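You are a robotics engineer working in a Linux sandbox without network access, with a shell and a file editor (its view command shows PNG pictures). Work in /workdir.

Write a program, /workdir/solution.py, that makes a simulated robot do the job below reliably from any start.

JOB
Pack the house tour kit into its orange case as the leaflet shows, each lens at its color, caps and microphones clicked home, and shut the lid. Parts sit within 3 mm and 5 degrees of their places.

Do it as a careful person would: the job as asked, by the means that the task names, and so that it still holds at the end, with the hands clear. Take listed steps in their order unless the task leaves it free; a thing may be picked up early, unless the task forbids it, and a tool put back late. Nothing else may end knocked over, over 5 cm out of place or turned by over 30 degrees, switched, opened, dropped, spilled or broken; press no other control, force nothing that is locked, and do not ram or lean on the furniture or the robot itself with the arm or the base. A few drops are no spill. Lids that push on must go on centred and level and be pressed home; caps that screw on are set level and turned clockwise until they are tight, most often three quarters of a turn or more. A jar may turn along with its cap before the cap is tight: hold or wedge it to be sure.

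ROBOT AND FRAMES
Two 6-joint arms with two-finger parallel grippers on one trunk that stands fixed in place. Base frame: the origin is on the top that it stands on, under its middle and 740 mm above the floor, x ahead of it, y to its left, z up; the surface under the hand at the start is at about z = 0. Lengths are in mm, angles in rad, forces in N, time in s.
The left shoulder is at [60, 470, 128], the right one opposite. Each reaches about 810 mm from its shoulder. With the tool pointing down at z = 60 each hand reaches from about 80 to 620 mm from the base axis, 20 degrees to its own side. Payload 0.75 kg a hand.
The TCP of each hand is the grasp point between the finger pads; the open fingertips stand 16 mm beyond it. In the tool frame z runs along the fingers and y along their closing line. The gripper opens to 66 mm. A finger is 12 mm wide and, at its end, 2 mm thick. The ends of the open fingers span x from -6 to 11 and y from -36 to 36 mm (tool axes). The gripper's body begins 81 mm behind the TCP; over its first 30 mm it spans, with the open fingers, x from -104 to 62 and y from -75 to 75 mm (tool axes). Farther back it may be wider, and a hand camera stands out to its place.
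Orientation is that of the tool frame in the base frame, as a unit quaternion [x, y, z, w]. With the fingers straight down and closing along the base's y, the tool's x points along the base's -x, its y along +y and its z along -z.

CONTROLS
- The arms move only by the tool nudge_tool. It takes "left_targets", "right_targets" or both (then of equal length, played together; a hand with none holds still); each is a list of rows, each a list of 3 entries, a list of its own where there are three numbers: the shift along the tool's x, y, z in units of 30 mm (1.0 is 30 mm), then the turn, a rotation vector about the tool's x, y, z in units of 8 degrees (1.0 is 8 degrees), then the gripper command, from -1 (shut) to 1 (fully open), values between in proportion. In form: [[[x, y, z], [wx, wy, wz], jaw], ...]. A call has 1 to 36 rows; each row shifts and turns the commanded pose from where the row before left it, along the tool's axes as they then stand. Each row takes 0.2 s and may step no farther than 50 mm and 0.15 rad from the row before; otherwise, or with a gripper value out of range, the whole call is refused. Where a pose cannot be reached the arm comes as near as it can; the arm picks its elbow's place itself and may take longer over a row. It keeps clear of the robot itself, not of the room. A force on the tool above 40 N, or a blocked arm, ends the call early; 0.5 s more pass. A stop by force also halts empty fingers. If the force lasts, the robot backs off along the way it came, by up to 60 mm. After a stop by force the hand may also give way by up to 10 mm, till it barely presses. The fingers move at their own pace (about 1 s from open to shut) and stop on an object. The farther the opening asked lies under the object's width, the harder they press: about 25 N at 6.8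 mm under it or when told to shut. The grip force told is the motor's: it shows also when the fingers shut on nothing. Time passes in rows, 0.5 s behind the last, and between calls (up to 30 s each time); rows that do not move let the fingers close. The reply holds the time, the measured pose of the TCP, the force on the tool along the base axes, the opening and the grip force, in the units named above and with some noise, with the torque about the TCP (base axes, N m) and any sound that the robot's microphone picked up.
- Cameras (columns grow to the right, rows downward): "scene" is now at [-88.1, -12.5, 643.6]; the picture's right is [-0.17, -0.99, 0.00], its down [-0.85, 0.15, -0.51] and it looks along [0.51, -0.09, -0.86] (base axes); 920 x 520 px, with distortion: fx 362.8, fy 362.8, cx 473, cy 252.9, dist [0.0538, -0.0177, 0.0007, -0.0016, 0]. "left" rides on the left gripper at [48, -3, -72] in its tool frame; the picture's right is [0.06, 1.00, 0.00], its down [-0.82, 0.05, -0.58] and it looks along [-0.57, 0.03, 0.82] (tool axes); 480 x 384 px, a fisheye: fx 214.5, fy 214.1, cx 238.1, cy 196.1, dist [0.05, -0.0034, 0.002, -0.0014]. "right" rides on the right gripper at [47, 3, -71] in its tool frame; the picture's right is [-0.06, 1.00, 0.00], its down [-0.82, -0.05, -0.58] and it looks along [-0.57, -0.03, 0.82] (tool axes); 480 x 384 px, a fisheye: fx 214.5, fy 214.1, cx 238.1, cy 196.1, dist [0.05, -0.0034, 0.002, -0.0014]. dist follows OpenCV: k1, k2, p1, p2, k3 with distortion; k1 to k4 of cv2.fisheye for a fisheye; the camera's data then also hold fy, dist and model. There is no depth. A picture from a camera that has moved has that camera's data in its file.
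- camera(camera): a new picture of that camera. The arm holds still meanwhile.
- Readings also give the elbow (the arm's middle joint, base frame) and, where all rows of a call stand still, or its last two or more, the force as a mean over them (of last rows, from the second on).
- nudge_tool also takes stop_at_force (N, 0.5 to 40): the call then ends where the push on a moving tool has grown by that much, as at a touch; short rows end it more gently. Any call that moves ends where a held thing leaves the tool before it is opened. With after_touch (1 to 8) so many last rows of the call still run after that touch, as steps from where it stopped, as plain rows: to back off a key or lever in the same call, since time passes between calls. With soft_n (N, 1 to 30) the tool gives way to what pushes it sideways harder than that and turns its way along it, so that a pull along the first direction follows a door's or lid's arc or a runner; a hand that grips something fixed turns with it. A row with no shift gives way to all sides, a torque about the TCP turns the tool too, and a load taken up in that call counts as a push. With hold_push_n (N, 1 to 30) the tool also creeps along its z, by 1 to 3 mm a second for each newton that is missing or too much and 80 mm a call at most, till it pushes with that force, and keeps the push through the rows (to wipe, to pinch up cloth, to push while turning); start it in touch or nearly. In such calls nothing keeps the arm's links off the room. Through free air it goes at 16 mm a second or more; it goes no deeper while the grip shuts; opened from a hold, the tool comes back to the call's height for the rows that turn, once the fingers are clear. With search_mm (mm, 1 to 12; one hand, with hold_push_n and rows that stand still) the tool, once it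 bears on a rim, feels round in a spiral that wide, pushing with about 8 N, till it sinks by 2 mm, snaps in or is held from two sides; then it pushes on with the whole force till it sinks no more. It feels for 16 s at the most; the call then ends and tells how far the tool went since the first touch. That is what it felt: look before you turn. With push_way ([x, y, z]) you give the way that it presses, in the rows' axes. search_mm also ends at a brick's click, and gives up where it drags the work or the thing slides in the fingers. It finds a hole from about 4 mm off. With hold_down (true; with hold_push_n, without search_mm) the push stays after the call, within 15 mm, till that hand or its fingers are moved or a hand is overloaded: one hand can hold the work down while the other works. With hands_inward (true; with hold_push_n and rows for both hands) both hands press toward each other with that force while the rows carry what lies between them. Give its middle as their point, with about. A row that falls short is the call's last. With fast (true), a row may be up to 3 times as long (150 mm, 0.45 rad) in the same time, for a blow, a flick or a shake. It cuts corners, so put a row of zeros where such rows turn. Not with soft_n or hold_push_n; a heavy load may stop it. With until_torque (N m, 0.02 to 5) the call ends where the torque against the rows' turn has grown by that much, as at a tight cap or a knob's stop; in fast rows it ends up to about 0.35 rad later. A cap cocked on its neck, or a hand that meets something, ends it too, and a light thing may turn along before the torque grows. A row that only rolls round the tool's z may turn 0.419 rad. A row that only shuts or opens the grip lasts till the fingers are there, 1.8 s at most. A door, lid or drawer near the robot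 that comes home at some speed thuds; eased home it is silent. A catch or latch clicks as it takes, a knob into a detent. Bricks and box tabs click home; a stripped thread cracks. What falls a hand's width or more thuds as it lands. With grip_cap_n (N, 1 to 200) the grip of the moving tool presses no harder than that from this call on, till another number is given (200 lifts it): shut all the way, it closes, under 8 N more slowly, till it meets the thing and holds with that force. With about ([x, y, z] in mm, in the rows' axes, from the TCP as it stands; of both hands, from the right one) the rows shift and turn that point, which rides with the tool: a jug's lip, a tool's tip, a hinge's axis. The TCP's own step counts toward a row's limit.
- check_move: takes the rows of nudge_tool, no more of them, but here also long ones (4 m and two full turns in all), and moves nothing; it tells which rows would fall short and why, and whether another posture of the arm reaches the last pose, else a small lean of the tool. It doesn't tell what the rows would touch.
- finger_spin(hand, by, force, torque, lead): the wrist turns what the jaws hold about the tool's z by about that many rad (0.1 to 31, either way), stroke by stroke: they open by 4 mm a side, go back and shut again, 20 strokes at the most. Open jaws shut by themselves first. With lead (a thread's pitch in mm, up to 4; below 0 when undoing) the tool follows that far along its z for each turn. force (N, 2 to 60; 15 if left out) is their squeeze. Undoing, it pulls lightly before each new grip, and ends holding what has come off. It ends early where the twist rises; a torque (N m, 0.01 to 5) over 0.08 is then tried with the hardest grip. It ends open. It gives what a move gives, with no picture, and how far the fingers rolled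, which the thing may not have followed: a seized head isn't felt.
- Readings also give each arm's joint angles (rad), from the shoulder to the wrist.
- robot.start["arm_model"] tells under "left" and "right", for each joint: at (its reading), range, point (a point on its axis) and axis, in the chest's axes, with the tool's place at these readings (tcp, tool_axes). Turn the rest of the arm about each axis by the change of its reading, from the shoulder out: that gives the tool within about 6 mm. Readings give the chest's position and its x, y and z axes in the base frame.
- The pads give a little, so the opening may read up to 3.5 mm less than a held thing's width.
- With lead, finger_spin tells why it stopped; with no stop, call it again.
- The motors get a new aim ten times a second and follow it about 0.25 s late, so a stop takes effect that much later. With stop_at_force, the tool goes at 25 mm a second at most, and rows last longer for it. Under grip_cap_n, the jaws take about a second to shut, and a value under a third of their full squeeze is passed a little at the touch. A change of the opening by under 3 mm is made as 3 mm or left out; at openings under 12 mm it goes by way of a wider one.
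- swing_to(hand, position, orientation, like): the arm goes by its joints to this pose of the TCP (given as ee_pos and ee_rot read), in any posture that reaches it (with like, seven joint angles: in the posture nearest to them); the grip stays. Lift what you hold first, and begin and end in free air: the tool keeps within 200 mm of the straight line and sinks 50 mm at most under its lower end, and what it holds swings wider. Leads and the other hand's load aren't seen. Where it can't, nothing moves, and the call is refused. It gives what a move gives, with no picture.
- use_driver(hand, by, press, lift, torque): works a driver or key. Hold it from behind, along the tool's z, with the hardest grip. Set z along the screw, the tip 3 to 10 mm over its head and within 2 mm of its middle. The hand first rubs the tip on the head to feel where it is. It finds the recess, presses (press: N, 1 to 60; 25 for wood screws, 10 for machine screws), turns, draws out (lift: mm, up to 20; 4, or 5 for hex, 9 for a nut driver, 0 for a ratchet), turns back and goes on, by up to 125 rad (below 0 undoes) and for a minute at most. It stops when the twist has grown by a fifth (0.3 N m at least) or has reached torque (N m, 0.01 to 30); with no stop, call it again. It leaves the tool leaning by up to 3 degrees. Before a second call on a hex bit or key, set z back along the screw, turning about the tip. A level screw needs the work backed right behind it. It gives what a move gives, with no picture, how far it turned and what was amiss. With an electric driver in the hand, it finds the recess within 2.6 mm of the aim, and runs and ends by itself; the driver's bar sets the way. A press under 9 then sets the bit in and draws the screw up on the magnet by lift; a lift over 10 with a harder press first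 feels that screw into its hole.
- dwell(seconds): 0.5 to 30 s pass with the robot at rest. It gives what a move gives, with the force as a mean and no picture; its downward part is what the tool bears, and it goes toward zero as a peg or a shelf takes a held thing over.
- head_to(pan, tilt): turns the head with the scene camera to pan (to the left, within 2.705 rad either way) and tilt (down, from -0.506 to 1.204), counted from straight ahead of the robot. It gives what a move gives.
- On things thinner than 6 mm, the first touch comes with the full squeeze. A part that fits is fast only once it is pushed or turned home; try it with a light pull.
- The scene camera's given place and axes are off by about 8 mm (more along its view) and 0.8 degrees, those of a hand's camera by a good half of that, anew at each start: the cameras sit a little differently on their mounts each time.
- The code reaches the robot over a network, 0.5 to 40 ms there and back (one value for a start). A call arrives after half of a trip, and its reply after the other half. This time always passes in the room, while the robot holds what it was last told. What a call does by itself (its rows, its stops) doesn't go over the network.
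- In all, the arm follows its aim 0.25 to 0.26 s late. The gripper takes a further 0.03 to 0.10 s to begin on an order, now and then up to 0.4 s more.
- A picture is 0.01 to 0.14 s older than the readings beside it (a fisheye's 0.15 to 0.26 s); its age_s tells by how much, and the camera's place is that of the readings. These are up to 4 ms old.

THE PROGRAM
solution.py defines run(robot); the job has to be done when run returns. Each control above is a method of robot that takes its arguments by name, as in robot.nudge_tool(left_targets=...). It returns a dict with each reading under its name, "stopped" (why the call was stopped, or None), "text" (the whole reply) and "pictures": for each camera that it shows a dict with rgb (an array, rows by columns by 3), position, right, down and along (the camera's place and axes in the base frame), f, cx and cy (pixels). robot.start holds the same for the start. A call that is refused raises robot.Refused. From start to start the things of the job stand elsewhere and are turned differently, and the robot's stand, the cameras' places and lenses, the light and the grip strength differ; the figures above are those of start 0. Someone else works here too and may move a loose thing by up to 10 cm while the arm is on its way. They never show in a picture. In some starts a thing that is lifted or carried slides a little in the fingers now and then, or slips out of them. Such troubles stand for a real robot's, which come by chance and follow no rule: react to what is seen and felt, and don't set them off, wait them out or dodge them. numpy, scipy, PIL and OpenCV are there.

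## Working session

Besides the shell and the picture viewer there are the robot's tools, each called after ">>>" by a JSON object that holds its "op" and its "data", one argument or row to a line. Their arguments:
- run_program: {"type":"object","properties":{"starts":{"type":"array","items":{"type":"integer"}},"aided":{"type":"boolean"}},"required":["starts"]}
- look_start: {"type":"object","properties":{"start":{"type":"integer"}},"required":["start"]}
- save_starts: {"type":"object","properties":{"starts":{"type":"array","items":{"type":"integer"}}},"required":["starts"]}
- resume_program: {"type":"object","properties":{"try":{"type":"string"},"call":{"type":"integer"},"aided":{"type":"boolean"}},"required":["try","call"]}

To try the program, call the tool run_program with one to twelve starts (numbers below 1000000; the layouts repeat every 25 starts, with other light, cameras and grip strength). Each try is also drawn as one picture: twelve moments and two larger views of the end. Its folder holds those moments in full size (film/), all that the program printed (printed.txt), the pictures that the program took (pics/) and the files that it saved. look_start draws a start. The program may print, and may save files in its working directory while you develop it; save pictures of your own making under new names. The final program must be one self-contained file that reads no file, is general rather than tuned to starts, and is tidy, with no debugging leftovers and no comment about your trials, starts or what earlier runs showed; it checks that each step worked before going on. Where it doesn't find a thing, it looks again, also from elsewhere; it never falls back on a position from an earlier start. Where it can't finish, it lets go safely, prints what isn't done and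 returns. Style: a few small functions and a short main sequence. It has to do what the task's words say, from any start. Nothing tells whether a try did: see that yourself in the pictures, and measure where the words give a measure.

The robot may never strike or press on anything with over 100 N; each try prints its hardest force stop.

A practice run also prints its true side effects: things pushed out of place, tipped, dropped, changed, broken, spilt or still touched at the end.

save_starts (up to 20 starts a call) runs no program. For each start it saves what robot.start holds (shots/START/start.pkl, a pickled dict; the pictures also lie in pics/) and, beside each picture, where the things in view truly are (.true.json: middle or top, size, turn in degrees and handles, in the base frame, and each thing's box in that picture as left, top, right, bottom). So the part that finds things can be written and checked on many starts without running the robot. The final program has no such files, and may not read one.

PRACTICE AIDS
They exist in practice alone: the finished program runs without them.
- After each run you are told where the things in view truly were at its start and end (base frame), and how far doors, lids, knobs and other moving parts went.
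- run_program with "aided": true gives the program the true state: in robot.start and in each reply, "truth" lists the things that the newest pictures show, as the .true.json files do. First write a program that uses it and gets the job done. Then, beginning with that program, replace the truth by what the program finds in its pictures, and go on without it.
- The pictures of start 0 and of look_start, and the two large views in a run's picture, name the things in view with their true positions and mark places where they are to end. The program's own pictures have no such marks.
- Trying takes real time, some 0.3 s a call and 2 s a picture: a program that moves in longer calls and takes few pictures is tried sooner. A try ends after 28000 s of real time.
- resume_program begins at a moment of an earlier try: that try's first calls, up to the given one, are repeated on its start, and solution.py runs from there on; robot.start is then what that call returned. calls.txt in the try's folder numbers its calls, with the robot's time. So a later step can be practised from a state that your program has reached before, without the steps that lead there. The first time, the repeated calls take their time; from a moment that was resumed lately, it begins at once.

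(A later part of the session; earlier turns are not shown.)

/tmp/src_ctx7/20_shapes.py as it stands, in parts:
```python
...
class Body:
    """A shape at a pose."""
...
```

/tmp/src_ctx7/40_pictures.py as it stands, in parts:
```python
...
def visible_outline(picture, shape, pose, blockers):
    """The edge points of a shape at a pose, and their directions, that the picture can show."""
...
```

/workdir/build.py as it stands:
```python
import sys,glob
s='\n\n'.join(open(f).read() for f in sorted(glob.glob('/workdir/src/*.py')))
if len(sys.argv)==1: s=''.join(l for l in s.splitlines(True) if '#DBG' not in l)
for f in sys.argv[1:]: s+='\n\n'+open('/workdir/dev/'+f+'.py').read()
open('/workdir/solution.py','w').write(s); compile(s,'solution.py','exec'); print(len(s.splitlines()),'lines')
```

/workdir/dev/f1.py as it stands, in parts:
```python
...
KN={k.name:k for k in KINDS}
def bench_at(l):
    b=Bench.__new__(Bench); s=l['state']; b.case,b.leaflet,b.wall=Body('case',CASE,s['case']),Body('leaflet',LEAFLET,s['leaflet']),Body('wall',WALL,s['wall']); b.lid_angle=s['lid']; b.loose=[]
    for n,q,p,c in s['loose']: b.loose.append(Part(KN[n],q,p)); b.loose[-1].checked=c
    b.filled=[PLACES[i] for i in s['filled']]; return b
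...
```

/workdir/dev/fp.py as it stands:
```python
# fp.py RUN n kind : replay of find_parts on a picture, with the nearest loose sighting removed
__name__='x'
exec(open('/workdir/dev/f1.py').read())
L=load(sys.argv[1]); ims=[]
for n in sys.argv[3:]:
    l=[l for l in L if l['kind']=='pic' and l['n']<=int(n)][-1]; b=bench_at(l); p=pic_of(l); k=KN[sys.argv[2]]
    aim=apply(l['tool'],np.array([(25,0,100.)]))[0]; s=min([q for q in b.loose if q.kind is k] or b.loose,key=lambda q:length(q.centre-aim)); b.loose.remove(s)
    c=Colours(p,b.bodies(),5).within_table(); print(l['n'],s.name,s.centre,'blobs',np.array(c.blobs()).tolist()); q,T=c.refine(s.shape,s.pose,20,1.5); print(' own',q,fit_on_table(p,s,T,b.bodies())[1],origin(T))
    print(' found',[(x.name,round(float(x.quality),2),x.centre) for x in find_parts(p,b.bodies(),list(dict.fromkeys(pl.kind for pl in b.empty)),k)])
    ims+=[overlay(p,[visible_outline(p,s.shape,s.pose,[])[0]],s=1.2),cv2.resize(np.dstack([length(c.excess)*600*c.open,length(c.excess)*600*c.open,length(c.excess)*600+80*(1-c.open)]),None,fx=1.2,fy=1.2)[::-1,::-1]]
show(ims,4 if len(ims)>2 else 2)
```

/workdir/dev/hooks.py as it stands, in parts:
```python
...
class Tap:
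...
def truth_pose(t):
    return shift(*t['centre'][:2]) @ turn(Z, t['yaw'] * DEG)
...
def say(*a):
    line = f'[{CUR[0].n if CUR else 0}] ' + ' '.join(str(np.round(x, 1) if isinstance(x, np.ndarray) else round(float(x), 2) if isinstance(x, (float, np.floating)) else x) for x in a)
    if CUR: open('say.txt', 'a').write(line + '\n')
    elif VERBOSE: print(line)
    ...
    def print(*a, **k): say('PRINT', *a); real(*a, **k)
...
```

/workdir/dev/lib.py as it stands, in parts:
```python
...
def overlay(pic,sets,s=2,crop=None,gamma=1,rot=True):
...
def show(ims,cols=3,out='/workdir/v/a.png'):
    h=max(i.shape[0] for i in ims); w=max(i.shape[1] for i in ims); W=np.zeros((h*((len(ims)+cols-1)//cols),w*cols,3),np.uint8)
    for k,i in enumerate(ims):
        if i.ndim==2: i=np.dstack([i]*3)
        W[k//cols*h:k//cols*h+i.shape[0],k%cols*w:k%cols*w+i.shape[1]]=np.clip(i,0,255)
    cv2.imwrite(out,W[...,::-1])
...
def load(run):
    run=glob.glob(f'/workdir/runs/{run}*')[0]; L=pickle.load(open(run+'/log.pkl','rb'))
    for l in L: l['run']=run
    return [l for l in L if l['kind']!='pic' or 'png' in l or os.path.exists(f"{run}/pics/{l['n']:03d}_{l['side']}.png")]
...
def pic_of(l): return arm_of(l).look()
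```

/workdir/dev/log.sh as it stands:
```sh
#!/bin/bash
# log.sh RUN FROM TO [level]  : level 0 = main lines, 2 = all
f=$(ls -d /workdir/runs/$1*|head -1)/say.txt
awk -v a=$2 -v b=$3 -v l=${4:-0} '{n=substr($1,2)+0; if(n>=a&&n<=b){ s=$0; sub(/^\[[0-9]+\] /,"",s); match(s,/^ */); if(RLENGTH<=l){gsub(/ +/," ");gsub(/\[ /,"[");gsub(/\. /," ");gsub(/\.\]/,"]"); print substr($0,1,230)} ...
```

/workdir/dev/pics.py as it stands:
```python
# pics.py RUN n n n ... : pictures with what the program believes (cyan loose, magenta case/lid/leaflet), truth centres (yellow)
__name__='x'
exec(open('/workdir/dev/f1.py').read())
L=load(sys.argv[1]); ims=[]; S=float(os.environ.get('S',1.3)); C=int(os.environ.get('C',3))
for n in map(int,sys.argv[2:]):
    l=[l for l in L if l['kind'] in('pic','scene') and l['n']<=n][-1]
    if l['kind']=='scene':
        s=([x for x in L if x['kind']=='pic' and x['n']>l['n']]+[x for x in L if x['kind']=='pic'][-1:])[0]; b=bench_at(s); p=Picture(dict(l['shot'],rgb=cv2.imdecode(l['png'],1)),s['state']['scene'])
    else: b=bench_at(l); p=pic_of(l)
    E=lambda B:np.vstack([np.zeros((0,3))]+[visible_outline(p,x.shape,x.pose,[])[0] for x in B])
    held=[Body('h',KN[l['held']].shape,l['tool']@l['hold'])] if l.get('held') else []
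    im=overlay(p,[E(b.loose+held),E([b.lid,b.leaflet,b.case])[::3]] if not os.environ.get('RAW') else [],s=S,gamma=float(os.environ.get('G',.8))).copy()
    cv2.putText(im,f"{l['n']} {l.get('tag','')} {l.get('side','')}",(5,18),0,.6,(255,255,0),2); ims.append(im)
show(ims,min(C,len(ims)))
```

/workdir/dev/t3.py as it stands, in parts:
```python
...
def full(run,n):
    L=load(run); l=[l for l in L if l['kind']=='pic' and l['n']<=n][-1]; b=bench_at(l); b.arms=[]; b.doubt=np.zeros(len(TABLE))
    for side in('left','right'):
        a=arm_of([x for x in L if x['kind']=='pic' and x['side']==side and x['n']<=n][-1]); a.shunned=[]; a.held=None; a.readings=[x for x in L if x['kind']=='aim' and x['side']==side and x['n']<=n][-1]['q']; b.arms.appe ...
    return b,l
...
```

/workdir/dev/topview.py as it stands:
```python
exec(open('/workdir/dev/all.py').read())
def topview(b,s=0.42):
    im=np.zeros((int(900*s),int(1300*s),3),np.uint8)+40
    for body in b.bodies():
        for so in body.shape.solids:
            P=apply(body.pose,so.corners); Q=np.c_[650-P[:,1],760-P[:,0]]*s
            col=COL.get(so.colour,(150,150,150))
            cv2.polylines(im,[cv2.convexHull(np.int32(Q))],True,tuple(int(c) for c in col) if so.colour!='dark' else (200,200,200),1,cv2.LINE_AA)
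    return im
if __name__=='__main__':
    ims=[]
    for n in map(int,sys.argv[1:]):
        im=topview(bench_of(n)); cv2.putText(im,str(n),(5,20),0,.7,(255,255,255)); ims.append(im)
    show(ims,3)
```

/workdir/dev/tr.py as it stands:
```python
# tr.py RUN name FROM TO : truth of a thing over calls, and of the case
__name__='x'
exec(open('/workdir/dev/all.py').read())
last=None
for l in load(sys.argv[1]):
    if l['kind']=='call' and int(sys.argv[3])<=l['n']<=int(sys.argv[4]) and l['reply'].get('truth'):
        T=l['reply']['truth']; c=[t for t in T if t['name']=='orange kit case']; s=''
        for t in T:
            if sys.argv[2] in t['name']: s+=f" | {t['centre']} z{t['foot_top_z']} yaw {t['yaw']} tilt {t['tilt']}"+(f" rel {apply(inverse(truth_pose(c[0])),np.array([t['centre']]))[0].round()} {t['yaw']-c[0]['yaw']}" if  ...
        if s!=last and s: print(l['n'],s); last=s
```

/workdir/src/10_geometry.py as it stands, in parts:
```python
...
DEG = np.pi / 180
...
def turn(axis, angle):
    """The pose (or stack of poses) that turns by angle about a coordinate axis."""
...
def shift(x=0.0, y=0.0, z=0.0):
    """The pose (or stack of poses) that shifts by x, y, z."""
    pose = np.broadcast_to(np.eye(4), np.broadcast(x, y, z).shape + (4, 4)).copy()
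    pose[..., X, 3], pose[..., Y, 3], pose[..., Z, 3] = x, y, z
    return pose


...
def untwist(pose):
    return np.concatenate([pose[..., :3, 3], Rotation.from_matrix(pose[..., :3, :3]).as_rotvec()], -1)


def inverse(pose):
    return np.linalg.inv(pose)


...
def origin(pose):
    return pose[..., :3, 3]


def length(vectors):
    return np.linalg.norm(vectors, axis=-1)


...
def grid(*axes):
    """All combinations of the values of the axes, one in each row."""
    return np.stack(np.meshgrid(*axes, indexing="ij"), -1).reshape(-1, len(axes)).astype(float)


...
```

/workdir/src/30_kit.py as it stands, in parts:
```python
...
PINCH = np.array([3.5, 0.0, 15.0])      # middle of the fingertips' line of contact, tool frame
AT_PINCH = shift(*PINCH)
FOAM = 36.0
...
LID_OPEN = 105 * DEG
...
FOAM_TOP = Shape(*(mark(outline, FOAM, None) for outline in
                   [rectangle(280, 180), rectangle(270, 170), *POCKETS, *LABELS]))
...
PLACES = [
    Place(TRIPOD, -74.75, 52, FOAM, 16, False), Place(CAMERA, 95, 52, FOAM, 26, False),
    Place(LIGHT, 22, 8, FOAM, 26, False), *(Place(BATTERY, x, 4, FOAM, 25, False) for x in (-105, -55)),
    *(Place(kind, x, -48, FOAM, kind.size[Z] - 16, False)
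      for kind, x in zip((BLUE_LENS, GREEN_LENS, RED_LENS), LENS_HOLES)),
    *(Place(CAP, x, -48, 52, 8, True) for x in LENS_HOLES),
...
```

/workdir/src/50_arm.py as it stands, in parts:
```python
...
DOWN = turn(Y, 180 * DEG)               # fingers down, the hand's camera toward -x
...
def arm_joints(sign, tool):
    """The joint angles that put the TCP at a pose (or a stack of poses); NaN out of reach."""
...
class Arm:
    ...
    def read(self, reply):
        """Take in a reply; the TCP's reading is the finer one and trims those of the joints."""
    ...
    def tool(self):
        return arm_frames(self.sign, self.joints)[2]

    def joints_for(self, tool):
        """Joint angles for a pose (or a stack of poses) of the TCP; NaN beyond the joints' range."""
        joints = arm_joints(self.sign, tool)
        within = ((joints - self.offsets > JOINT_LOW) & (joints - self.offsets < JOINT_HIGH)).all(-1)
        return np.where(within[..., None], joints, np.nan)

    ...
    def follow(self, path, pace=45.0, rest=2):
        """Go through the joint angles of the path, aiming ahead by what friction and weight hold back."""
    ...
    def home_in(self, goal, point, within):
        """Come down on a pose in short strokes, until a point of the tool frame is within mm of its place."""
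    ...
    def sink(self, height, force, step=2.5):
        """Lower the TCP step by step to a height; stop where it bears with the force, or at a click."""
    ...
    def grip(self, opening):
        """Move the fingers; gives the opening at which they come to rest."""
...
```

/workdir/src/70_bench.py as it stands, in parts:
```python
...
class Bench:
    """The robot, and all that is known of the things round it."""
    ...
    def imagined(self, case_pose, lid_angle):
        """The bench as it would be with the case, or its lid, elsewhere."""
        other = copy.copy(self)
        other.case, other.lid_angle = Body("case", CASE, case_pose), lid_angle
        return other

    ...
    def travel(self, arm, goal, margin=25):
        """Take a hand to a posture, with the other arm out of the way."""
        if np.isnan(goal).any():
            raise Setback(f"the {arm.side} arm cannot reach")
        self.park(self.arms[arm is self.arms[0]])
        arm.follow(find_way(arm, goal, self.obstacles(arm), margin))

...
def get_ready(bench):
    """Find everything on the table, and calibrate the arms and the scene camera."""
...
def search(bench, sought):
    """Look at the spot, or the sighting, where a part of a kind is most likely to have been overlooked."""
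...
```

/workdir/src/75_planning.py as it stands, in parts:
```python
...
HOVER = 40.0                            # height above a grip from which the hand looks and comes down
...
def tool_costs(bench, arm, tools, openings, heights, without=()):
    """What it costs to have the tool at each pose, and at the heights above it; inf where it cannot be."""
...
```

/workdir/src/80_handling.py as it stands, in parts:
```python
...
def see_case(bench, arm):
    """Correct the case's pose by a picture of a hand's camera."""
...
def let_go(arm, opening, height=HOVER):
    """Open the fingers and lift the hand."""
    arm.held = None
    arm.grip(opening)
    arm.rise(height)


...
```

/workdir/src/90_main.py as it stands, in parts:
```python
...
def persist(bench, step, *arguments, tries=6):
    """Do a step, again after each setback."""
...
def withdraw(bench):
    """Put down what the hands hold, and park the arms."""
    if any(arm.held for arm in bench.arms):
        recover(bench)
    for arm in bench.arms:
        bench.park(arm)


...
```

View /workdir/v/a.png

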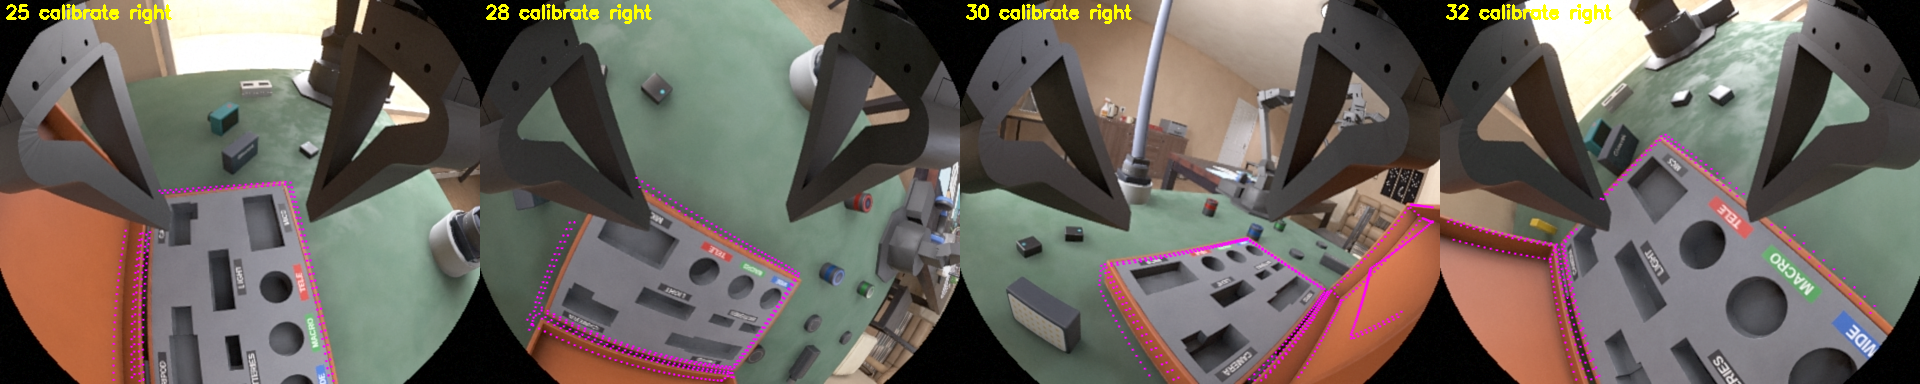

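```bash
cd /workdir && cat > dev/t4.py <<'EOF'
import re,glob,collections,numpy as np,sys
T=collections.defaultdict(list); G=[]; I=collections.defaultdict(list); IG=[]
for f in sorted(glob.glob('/workdir/runs/'+sys.argv[1]+'*/say.txt')):
    first=True
    for l in open(f):
        if ' stock ' in l:
            for k,q,w,x,y,z in re.findall(r"\('([a-z ]+)', ([0-9.]+), 'E(![a-z ]+)? (-?\d+) (-?\d+) (-?\d+)",l):
                (G.append((float(q),k,w,int(np.hypot(int(x),int(y))),'S' if first else '')) if w or np.hypot(int(x),int(y))>25 else T[k,first].append(float(q)))
            first=False
        m=re.search(r"inspected ([a-z ]+) ([0-9.]+) E(![a-z ]+)? (-?\d+) (-?\d+)",l)
        if m: (IG.append((float(m[2]),m[1],m[3],f[-11:-8],l.split()[0])) if m[3] or np.hypot(int(m[4]),int(m[5]))>25 else I[m[1]].append(float(m[2])))
for k in sorted(T): print(k,len(T[k]),np.percentile(T[k],[0,5,25,50]).round(2))
print('ghosts',len(G),sorted(G,reverse=True)[:40])
for k in I: print('insp',k,len(I[k]),np.percentile(I[k],[0,5,25,50]).round(2))
print(sorted(IG,reverse=True)[:25])
EOF
python3 dev/t4.py '02[25]'
```

```text
('battery', False) 122 [0.63 0.69 0.81 0.91]
('battery', True) 40 [0.9  0.9  0.96 0.98]
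('blue lens', False) 27 [0.74 0.78 0.84 0.87]
('blue lens', True) 24 [0.8  0.81 0.85 0.87]
('camera', False) 44 [0.63 0.7  0.77 0.82]
('camera', True) 20 [0.76 0.78 0.82 0.86]
('cap', False) 84 [0.65 0.75 0.82 0.86]
('cap', True) 67 [0.81 0.89 0.91 0.93]
('charger', False) 29 [0.75 0.81 0.87 0.91]
('charger', True) 22 [0.83 0.86 0.93 0.95]
('green lens', False) 41 [0.6  0.63 0.77 0.8 ]
('green lens', True) 20 [0.61 0.68 0.74 0.79]
('light', False) 35 [0.67 0.72 0.79 0.83]
('light', True) 23 [0.8  0.82 0.85 0.88]
('microphone', False) 77 [0.72 0.79 0.82 0.86]
('microphone', True) 46 [0.8  0.86 0.89 0.91]
('red lens', False) 27 [0.79 0.82 0.84 0.86]
('red lens', True) 24 [0.78 0.8  0.84 0.88]
('tripod', False) 46 [0.6  0.71 0.78 0.81]
('tripod', True) 22 [0.78 0.78 0.87 0.9 ]
ghosts 47 [(0.81, 'charger', '!folded tripod', 203, ''), (0.75, 'microphone', '!lens cap', 11, 'S'), (0.74, 'charger', '!tour camera', 218, ''), (0.74, 'cap', '!folded tripod', 26, 'S'), (0.73, 'charger', '', 203, ''), (0.72, 'tripod', '', 26, ''), (0.72, 'microphone', '!video light', 19, ''), (0.72, 'charger', '!lens cap', 129, ''), (0.72, 'cap', '!clip microphone', 5, 'S'), (0.71, 'charger', '!folded tripod', 224, 'S'), (0.71, 'charger', '!folded tripod', 134, ''), (0.7, 'charger', '!folded tripod', 305, 'S'), (0.7, 'charger', '!folded tripod', 219, 'S'), (0.7, 'charger', '!camera battery', 214, ''), (0.68, 'microphone', '!lens cap', 94, ''), (0.67, 'tripod', '', 26, ''), (0.67, 'microphone', '!microphone charger', 49, ''), (0.67, 'microphone', '!microphone charger', 48, ''), (0.67, 'charger', '!folded tripod', 176, ''), (0.67, 'cap', '!microphone charger', 56, 'S'), (0.66, 'tripod', '!blue lens', 227, ''), (0.66, 'charger', '!lens cap', 226, ''), (0.66, 'cap', '!red lens', 279, ''), (0.65, 'microphone',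 '!video light', 38, ''), (0.64, 'microphone', '!folded tripod', 74, ''), (0.64, 'light', '!folded tripod', 205, 'S'), (0.64, 'charger', '!lens cap', 275, ''), (0.64, 'cap', '!folded tripod', 75, ''), (0.63, 'light', '!lens cap', 145, 'S'), (0.63, 'charger', '!lens cap', 285, ''), (0.63, 'cap', '!red lens', 260, ''), (0.63, 'cap', '!blue lens', 128, 'S'), (0.62, 'microphone', '!video light', 44, ''), (0.62, 'microphone', '!video light', 26, ''), (0.62, 'charger', '!lens cap', 343, ''), (0.62, 'charger', '!folded tripod', 304, 'S'), (0.61, 'tripod', '!blue lens', 225, 'S'), (0.61, 'microphone', '!microphone charger', 46, ''), (0.61, 'microphone', '!microphone charger', 43, ''), (0.61, 'microphone', '!folded tripod', 44, '')]
insp tripod 34 [0.72 0.78 0.8  0.86]
insp camera 36 [0.78 0.79 0.83 0.88]
insp light 27 [0.68 0.7  0.77 0.83]
insp battery 79 [0.56 0.79 0.87 0.97]
insp blue lens 25 [0.67 0.78 0.87 0.98]
insp green lens 26 [0.62 0.72 0.92 0.93]
insp red lens 26 [0.84 0.86 0.92 0.96]
insp cap 70 [0.73 0.83 0.89 0.91]
insp charger 26 [0.74 0.79 0.88 0.92]
insp microphone 74 [0.66 0.75 0.88 0.93]
[(0.84, 'charger', '!folded tripod', '130', '[424]'), (0.81, 'charger', '!lens cap', '104', '[429]'), (0.76, 'microphone', '!video light', '133', '[137]'), (0.7, 'microphone', '!folded tripod', '130', '[609]'), (0.64, 'microphone', '!microphone charger', '130', '[583]')]
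```

```bash
cd /workdir
cat > dev/x8.py <<'EOF'
def true_case(robot):
    return truth_pose([t for t in robot.last['truth'] if t['name'] == 'orange kit case'][0])
def drag(bench, spot, width, end, depth=12):
    way = np.array([bench.case.pose @ shift(x, y) @ turn(Z, w * DEG) for x, y, w in np.linspace(0, end, 2 + int(length(np.array(end) * (1, 1, 2)) / 10))])
    lean, spin = grid((0, 15, -15, 30, -30), (0, 180)).T * DEG
    hands = shift(*spot) @ turn(Y, lean) @ turn(Z, spin) @ DOWN @ inverse(AT_PINCH)
    costs = np.array([np.max([tool_costs(bench.imagined(pose, LID_OPEN), arm, pose @ hands, width + 10, (25, HOVER)) for pose in way[::2]], 0) for arm in bench.arms])
    which, best = np.unravel_index(costs.argmin(), costs.shape); arm, hand = bench.arms[which], hands[best]
    motion = inverse(way[0]) @ way[1:]
    arm.grip(width + 10)
    bench.travel(arm, arm.joints_for(shift(z=HOVER) @ bench.case.pose @ hand), 20)
    see_case(bench, arm); goal = bench.case.pose @ hand
    arm.home_in(shift(z=depth + 6) @ goal, PINCH, 1.0); arm.sink(goal[Z, 3], 7, 4.0)
    t0 = true_case(bench.robot); say('DRAG', end, arm.side, round(lean[best] / DEG), costs.min(), 'dz', arm.tool[Z, 3] - goal[Z, 3], 'w', arm.grip(0))
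    for m, pose in zip(motion, bench.case.pose @ motion):
        arm.follow([arm_joints(arm.sign, pose @ hand)], 8.0, rest=0)
        bench.case.pose = pose
        say('  slide', origin(arm.tool) - origin(pose @ hand), arm.opening, np.array(bench.robot.last[arm.side + '_wrist_force']), 'T', untwist(inverse(t0 @ m) @ true_case(bench.robot))[[0, 1, 5]] * (1, 1, 57))
    bench.case.pose = arm.tool @ inverse(hand)
    bench.case.pose = shift(*origin(bench.case.pose)[:2]) @ turn(Z, np.arctan2(bench.case.pose[1, 0], bench.case.pose[0, 0]))
    let_go(arm, width + 10); guess = bench.case.pose
    say('END', untwist(inverse(t0 @ motion[-1]) @ true_case(bench.robot))[[0, 1, 5]] * (1, 1, 57))
    see_case(bench, arm); say('seen - guess', untwist(inverse(guess) @ bench.case.pose)[[0, 1, 5]] * (1, 1, 57))
def _run(robot):
    bench = Bench(robot); get_ready(bench)
    ends = [(0, -50, 0), (0, 50, 15), (-40, -30, -15), (40, 30, 0), (0, 0, 15), (0, 0, -15)]
    for end in ends: persist(bench, drag, (5, -17, FOAM - 12), 28, end, tries=1)
    for place in PLACES[:3]: persist(bench, pack, place)
    for end in ends[:4]: persist(bench, drag, (22, 8, 42), 22, end, 10, tries=1)
    withdraw(bench)
EOF
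python3 build.py hooks x8; python3 dev/topview.py 2 3 6 7 11 13
```

```text
2039 lines
```

View /workdir/v/a.png

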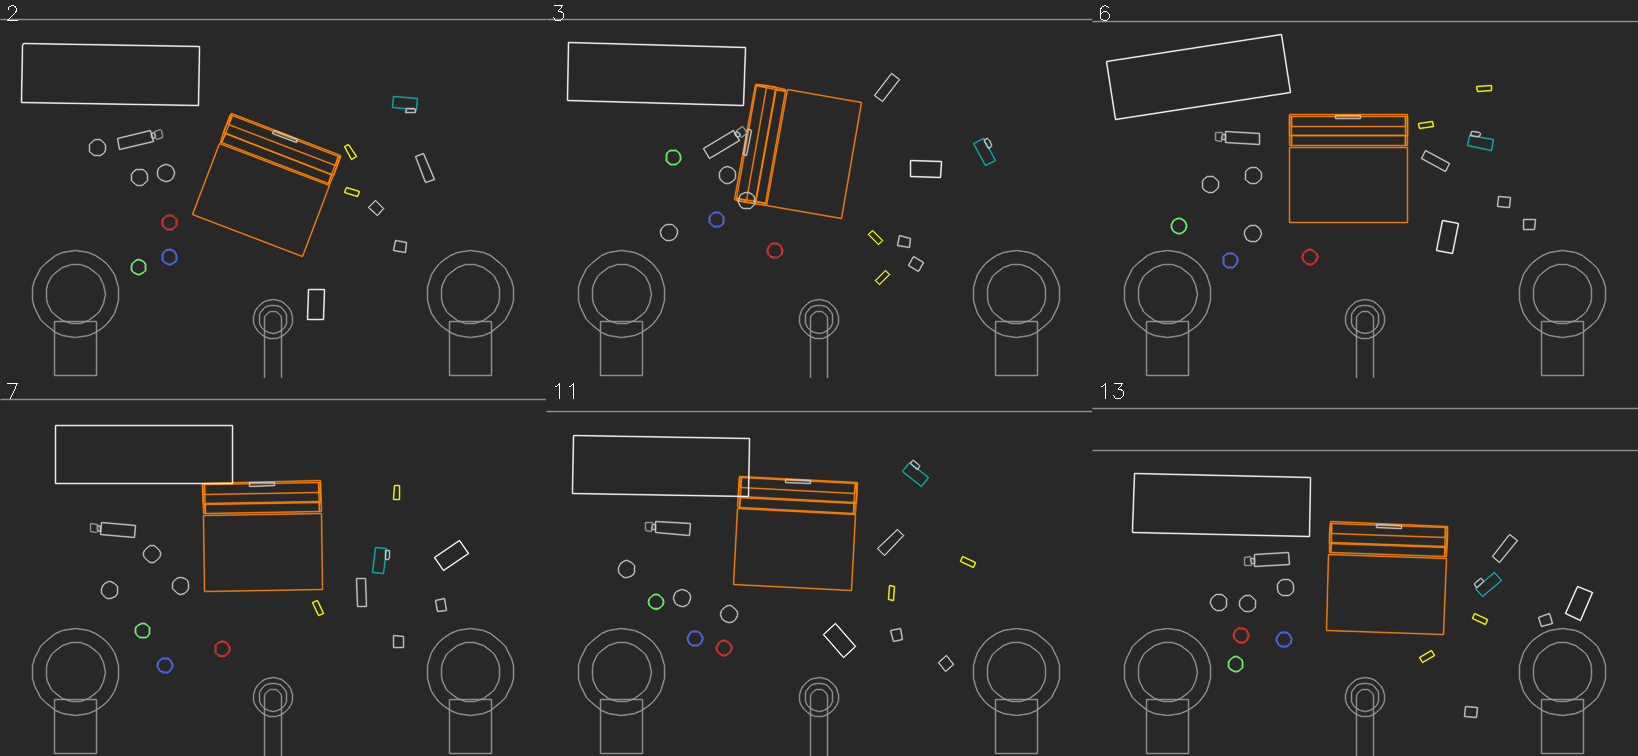

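>>> {"op": "run_program", "data": {
  "starts": [6,13],
  "aided": true
}}

```text
start 6: the program ran to its end; ended at 571 s after 365 calls; force stops 0; side effects: none; picture: runs/026_start6/film.png
truly, at the start (base frame, mm): orange kit case middle [320.0, 40.0, 18.0], turned -90.0 degrees; blue lens middle [140.0, 321.0, 17.0], turned -12.0 degrees; green lens middle [222.0, 443.0, 15.0], turned 0.0 degrees; red lens middle [148.0, 131.0, 21.0], turned 111.0 degrees; microphone charger middle [195.0, -196.0, 13.0], turned -11.0 degrees; camera battery middle [549.0, -284.0, 20.0], turned -85.0 degrees; camera battery middle [462.0, -145.0, 20.0], turned -81.0 degrees; video light middle [376.0, -168.0, 21.0], turned -118.0 degrees; tour camera middle [425.0, -276.0, 21.0], turned 80.0 degrees; folded tripod middle [432.0, 306.0, 14.0], turned 87.0 degrees; lens cap middle [204.0, 267.0, 6.0], turned -92.0 degrees; lens cap middle [342.0, 266.0, 6.0], turned -164.0 degrees; lens cap middle [321.0, 368.0, 6.0], turned -78.0 degrees; clip microphone middle [279.0, -331.0, 7.0], turned -6.0 degrees; clip microphone middle [226.0, -391.0, 7.0], turned 179.0 degrees; kit case lid middle [459.0, 40.0, 122.0], turned to 105.0 degrees (shut 0.0, open 105.0)
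truly, at the end (base frame, mm): orange kit case middle [292.0, 29.0, 18.0], turned -90.0 degrees; blue lens middle [140.0, 321.0, 17.0], turned -12.0 degrees; green lens middle [222.0, 443.0, 15.0], turned 0.0 degrees; red lens middle [148.0, 131.0, 21.0], turned 111.0 degrees; microphone charger middle [195.0, -196.0, 13.0], turned -11.0 degrees; camera battery middle [549.0, -284.0, 20.0], turned -85.0 degrees; camera battery middle [462.0, -145.0, 20.0], turned -81.0 degrees; video light middle [299.0, 6.0, 31.0], turned -90.0 degrees; tour camera middle [338.0, -66.0, 31.0], turned -90.0 degrees; folded tripod middle [343.0, 90.0, 34.0], turned -90.0 degrees; lens cap middle [204.0, 267.0, 6.0], turned -92.0 degrees; lens cap middle [342.0, 266.0, 6.0], turned -164.0 degrees; lens cap middle [321.0, 368.0, 6.0], turned -78.0 degrees; clip microphone middle [279.0, -331.0, 7.0], turned -6.0 degrees; clip microphone middle [226.0, -391.0, 7.0], turned 179.0 degrees; leaflet middle [589.0, 362.0, 133.0], turned -82.0 degrees
truly, parts that move: kit case lid turns from 0 (shut) to 105 (open) degrees: 105 at the start, 105 to 105 on the way, 105 at the end
365 calls 571 s 873 real 36 cpu

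start 13: the program ran to its end; ended at 207 s after 101 calls; force stops 1, the hardest at 40 N; side effects: kit case is still touched; picture: runs/026_start13/film.png
truly, at the start (base frame, mm): orange kit case middle [245.0, -51.0, 18.0], turned -92.0 degrees; blue lens middle [137.0, 193.0, 17.0], turned -146.0 degrees; green lens middle [79.0, 308.0, 15.0], turned 2.0 degrees; red lens middle [147.0, 295.0, 21.0], turned 19.0 degrees; microphone charger middle [224.0, -510.0, 13.0], turned -23.0 degrees; camera battery middle [97.0, -147.0, 20.0], turned 121.0 degrees; camera battery middle [186.0, -274.0, 20.0], turned -116.0 degrees; video light middle [354.0, -333.0, 21.0], turned -38.0 degrees; tour camera middle [272.0, -291.0, 21.0], turned 131.0 degrees; folded tripod middle [327.0, 237.0, 14.0], turned 94.0 degrees; lens cap middle [261.0, 189.0, 6.0], turned -46.0 degrees; lens cap middle [223.0, 279.0, 6.0], turned -30.0 degrees; lens cap middle [226.0, 348.0, 6.0], turned 90.0 degrees; clip microphone middle [-36.0, -253.0, 7.0], turned 174.0 degrees; clip microphone middle [183.0, -430.0, 7.0], turned -163.0 degrees; kit case lid middle [384.0, -56.0, 122.0], turned to 105.0 degrees (shut 0.0, open 105.0)
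truly, at the end (base frame, mm): orange kit case middle [234.0, -65.0, 18.0], turned -83.0 degrees; blue lens middle [137.0, 193.0, 17.0], turned -146.0 degrees; green lens middle [79.0, 308.0, 15.0], turned 2.0 degrees; red lens middle [147.0, 295.0, 21.0], turned 19.0 degrees; microphone charger middle [224.0, -510.0, 13.0], turned -23.0 degrees; camera battery middle [93.0, -147.0, 20.0], turned 114.0 degrees; camera battery middle [186.0, -274.0, 20.0], turned -116.0 degrees; video light middle [354.0, -333.0, 21.0], turned -38.0 degrees; tour camera middle [272.0, -291.0, 21.0], turned 131.0 degrees; folded tripod middle [327.0, 237.0, 14.0], turned 94.0 degrees; lens cap middle [261.0, 189.0, 6.0], turned -46.0 degrees; lens cap middle [223.0, 279.0, 6.0], turned -30.0 degrees; lens cap middle [226.0, 348.0, 6.0], turned 90.0 degrees; clip microphone middle [-36.0, -253.0, 7.0], turned 174.0 degrees; clip microphone middle [183.0, -430.0, 7.0], turned -163.0 degrees; kit case lid middle [372.0, -49.0, 122.0], turned to 105.0 degrees (shut 0.0, open 105.0)
truly, parts that move: kit case lid turns from 0 (shut) to 105 (open) degrees: 105 at the start, 104.9 to 105 on the way, 105 at the end
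Setback: the right arm was stopped: stopped in row 5 (right hand): the force on the tool passed its limit at 40 N (the readings are from after the stop); the commanded pose is now the measured one.
, (5, -17, FOAM - 12), 28, end, tries=1)
                     ~~~~~~~^^^^^^^^^^^^^^^^^^^^^^^^^^^^^^^^^^^^^^^^^^^^^^^^^^^^
  File "solution.py", line 1878, in persist
    raise Failure(reason)
<run_path>.Failure: the right arm was stopped: stopped in row 5 (right hand): the force on the tool passed its limit at 40 N (the readings are from after the stop); the commanded pose is now the measured one

101 calls 206 s 320 real 23 cpu
```

```bash
cd /workdir && dev/log.sh 026_start6 34 400 2 | grep "DRAG\|slide\|END\|guess" | awk '/DRAG/{print; k=0} / slide /{k++; if(k%3==0)print} /END/{print} /guess/{print}' | cut -c1-110; echo; dev/log.sh 026_start13 34 400 2 | grep "DRAG\|slide\|END\|guess" | cut -c1-110
```

```text
[49] DRAG (0, -50, 0) left -15 1.27 dz -0.28 w 28.1
[52] slide [10.6 5.2 -0.4] 27.4 [6.5 -3.3 -3.3] T [-7 11 -1]
[55] slide [3.1 2.2 -0.2] 27.4 [6.8 -3.1 -4.3] T [-4 4 -1]
[57] END [-5 -2 -1]
[58] seen - guess [-2 -4.6 -1.9]
[73] DRAG (0, 50, 15) left -15 1.26 dz -0.29 w 28.5
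[76] slide [-16.4 -5.6 -1 ] 27.4 [-11.6 9.7 10.1] T [4.7 -16.6 -4.5]
[79] slide [-8.6 -5.3 -0.8] 27.4 [-8.2 -1.2 3.6] T [4 -9.2 -4 ]
[81] END [3.5 -2.9 -4 ]
[82] seen - guess [-1 6 -2.5]
[97] DRAG (-40, -30, -15) left 0 1.05 dz -0.36 w 27.0
[100] slide [3.1 0.1 -0.1] 27.0 [4.4 -8.3 -3.7] T [-0.8 3.3 1.5]
[103] slide [1.3 0.7 0.1] 27.0 [5.9 -6.6 -3.2] T [-0.9 1.4 -0 ]
[105] END [-1.9 0.3 -0 ]
[106] seen - guess [-0.2 -0.9 0.2]
[119] DRAG (40, 30, 0) left 0 1.05 dz -0.48 w 27.0
[122] slide [-0.7 0.8 -1.2] 27.0 [-7.6 12.5 4.9] T [-1.1 -1.3 3 ]
[125] slide [0.3 -0.1 -1.2] 27.4 [-8.1 11.6 4 ] T [-0.4 -0.4 3 ]
[127] END [0.5 0.6 4 ]
[128] seen - guess [0.3 1 2.7]
[142] DRAG (0, 0, 15) left 0 1.05 dz -0.52 w 27.0
[145] slide [-3.1 -1.7 -0.4] 27.0 [-1.6 3.2 -6.4] T [3.6 -2.7 -3.2]
[148] END [3.4 -2.9 -6 ]
[149] seen - guess [1.7 0.5 -0.4]
[161] DRAG (0, 0, -15) left 0 1.06 dz -0.61 w 27.0
[164] slide [2 3.1 -1.6] 27.0 [0.7 -2.7 -1.6] T [-5 0.7 7.2]
[167] END [-5.2 1.4 6 ]
[168] seen - guess [-1 -0.4 2.8]
[286] DRAG (0, -50, 0) left -15 1.27 dz 0.18 w 21.1
[289] slide [13.6 4.8 2.8] 21.1 [9.2 -9 -3 ] T [-5.8 14.9 -1 ]
[292] slide [13.3 6.8 0.2] 21.1 [12.2 -2.6 0.7] T [-9.4 13.8 0 ]
[294] END [-10.3 9.8 0 ]
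[295] seen - guess [-2.9 -3 -0.7]
[310] DRAG (0, 50, 15) left 0 1.14 dz -0.04 w 21.1
[313] slide [-18.5 -8.2 -0.6] 21.1 [-12 9 6.1] T [4.5 -18.6 -4.5]
[316] slide [-19.2 -12 -0.8] 21.1 [-10.2 0.2 -1.4] T [7.2 -21.4 -4 ]
[318] END [7.7 -19.4 -3 ]
[319] seen - guess [0.5 1.8 -0.6]
[334] DRAG (-40, -30, -15) left 0 1.06 dz -0.07 w 21.1
[337] slide [6.4 0.4 3.5] 21.1 [7.2 -10.7 -1.1] T [0.1 5.5 2.5]
[340] slide [4 2 1.9] 21.1 [7 -6.1 -1.4] T [-2.7 2.9 3 ]
[342] END [-3.6 1.8 2 ]
[343] seen - guess [-0.7 -2.4 1.8]
[355] DRAG (40, 30, 0) left 0 1.05 dz 0.13 w 21.1
[358] slide [-2.5 1.5 -0.5] 21.1 [-9.6 17 7.6] T [-2.4 -3.4 1 ]
[361] slide [-1.1 0.3 -0.7] 21.1 [-9.9 15.7 5.2] T [-0.9 -2.6 2 ]
[363] END [-1 -1.6 2 ]
[364] seen - guess [-1.3 -0.9 1 ]

[49] DRAG (0, -50, 0) right 30 nan dz 0.51 w 31.2
[50] slide [4.4 1.9 1.3] 31.0 [4 7.9 -4.1] T [3.1 6.4 0 ]
[51] slide [8.9 -1.7 1.4] 30.7 [6.8 6 -3.5] T [7.2 10.9 1 ]
[52] slide [11.7 -4.1 1.9] 30.7 [9.1 3.6 -2.3] T [9.4 13.3 0 ]
[53] slide [17.2 -4.4 1.8] 30.7 [10.9 0.1 3.8] T [9.5 19.7 0 ]
[54] slide [10.8 -3.3 2.1] 30.7 [8.8 3.6 -2.7] T [9 13 0]
[55] slide [14.4 -3.1 2.3] 30.7 [13.3 -4.8 9.1] T [8.2 16.3 0 ]
[57] END [10.6 5.3 0 ]
[58] seen - guess [7 -9.4 1.2]
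[75] DRAG (0, 50, 15) right 30 nan dz 0.69 w 31.4
[76] slide [-8.8 4.8 1.2] 31.0 [-6.7 -2 4.6] T [1.6 -7.3 -1.5]
[77] slide [-14.9 4.5 1.3] 31.0 [-9.8 -3.5 6.7] T [1.8 -12.8 -3 ]
[78] slide [-22.6 6.2 1.8] 31.0 [-14.3 -3.8 11.5] T [0.1 -21.1 -5.5]
[79] slide [-29.9 8.7 2.3] 31.7 [-19.8 -6.8 13.9] T [-2.1 -28.3 -8 ]
[80] slide [-19.7 9 3.5] 31.4 [-16.9 -4.8 16.5] T [-1.7 -17.6 -6.5]
[81] slide [-26.7 9.9 2.9] 31.5 [-22.1 -7.9 21.2] T [-5.1 -23.4 -8 ]
[84] END [0.3 -17.5 -6 ]
[85] seen - guess [16.3 7.9 -6.1]
[99] DRAG (-40, -30, -15) right 30 nan dz 8.91 w 27.2
[100] slide [5.7 -4.1 9 ] 27.4 [-4 -23.2 31.2] T [6.4 5.3 2.5]
```

```bash
cd /workdir
cat > dev/t5.py <<'EOF'
__name__='x'
exec(open('/workdir/dev/f1.py').read())
ims=[]
for run,n in (('025_start126',630),('025_start126',641),('025_start126',582),('025_start133',250),('025_start144',347),('025_start144',368)):
    l=[l for l in load(run) if l['kind']=='pic' and l['tag']=='see_case' and l['n']<=n][-1]; b=bench_at(l); p=pic_of(l)
    T=truth_pose([t for t in l['truth'] if t['name']=='orange kit case'][0]); print(run,l['n'],untwist(inverse(T)@b.case.pose)*(1,1,1,57,57,57))
    bl=[b.lid,*b.packed]+([Body('h',KN[l['held']].shape,l['tool']@l['hold'])] if l['held'] else [])
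    ims.append(overlay(p,[visible_outline(p,FOAM_TOP,b.case.pose,bl)[0]],s=1.1))
show(ims,3)
EOF
python3 dev/t5.py
```

```text
025_start126 630 [-9.17 -4.01  0.57 -0.28 -0.03 -0.47]
025_start126 641 [-8.55 -3.92 -0.09 -0.24  0.18 -0.51]
025_start126 582 [ 1.9  -3.04  0.05 -0.16  0.15 -0.55]
025_start133 223 [ 0.97 -3.41  0.05  0.04 -0.21  0.24]
025_start144 347 [  2.56 -16.38  -0.58   0.13  -0.07  16.23]
025_start144 368 [  2.56 -16.38  -0.58   0.13  -0.07  16.23]
```

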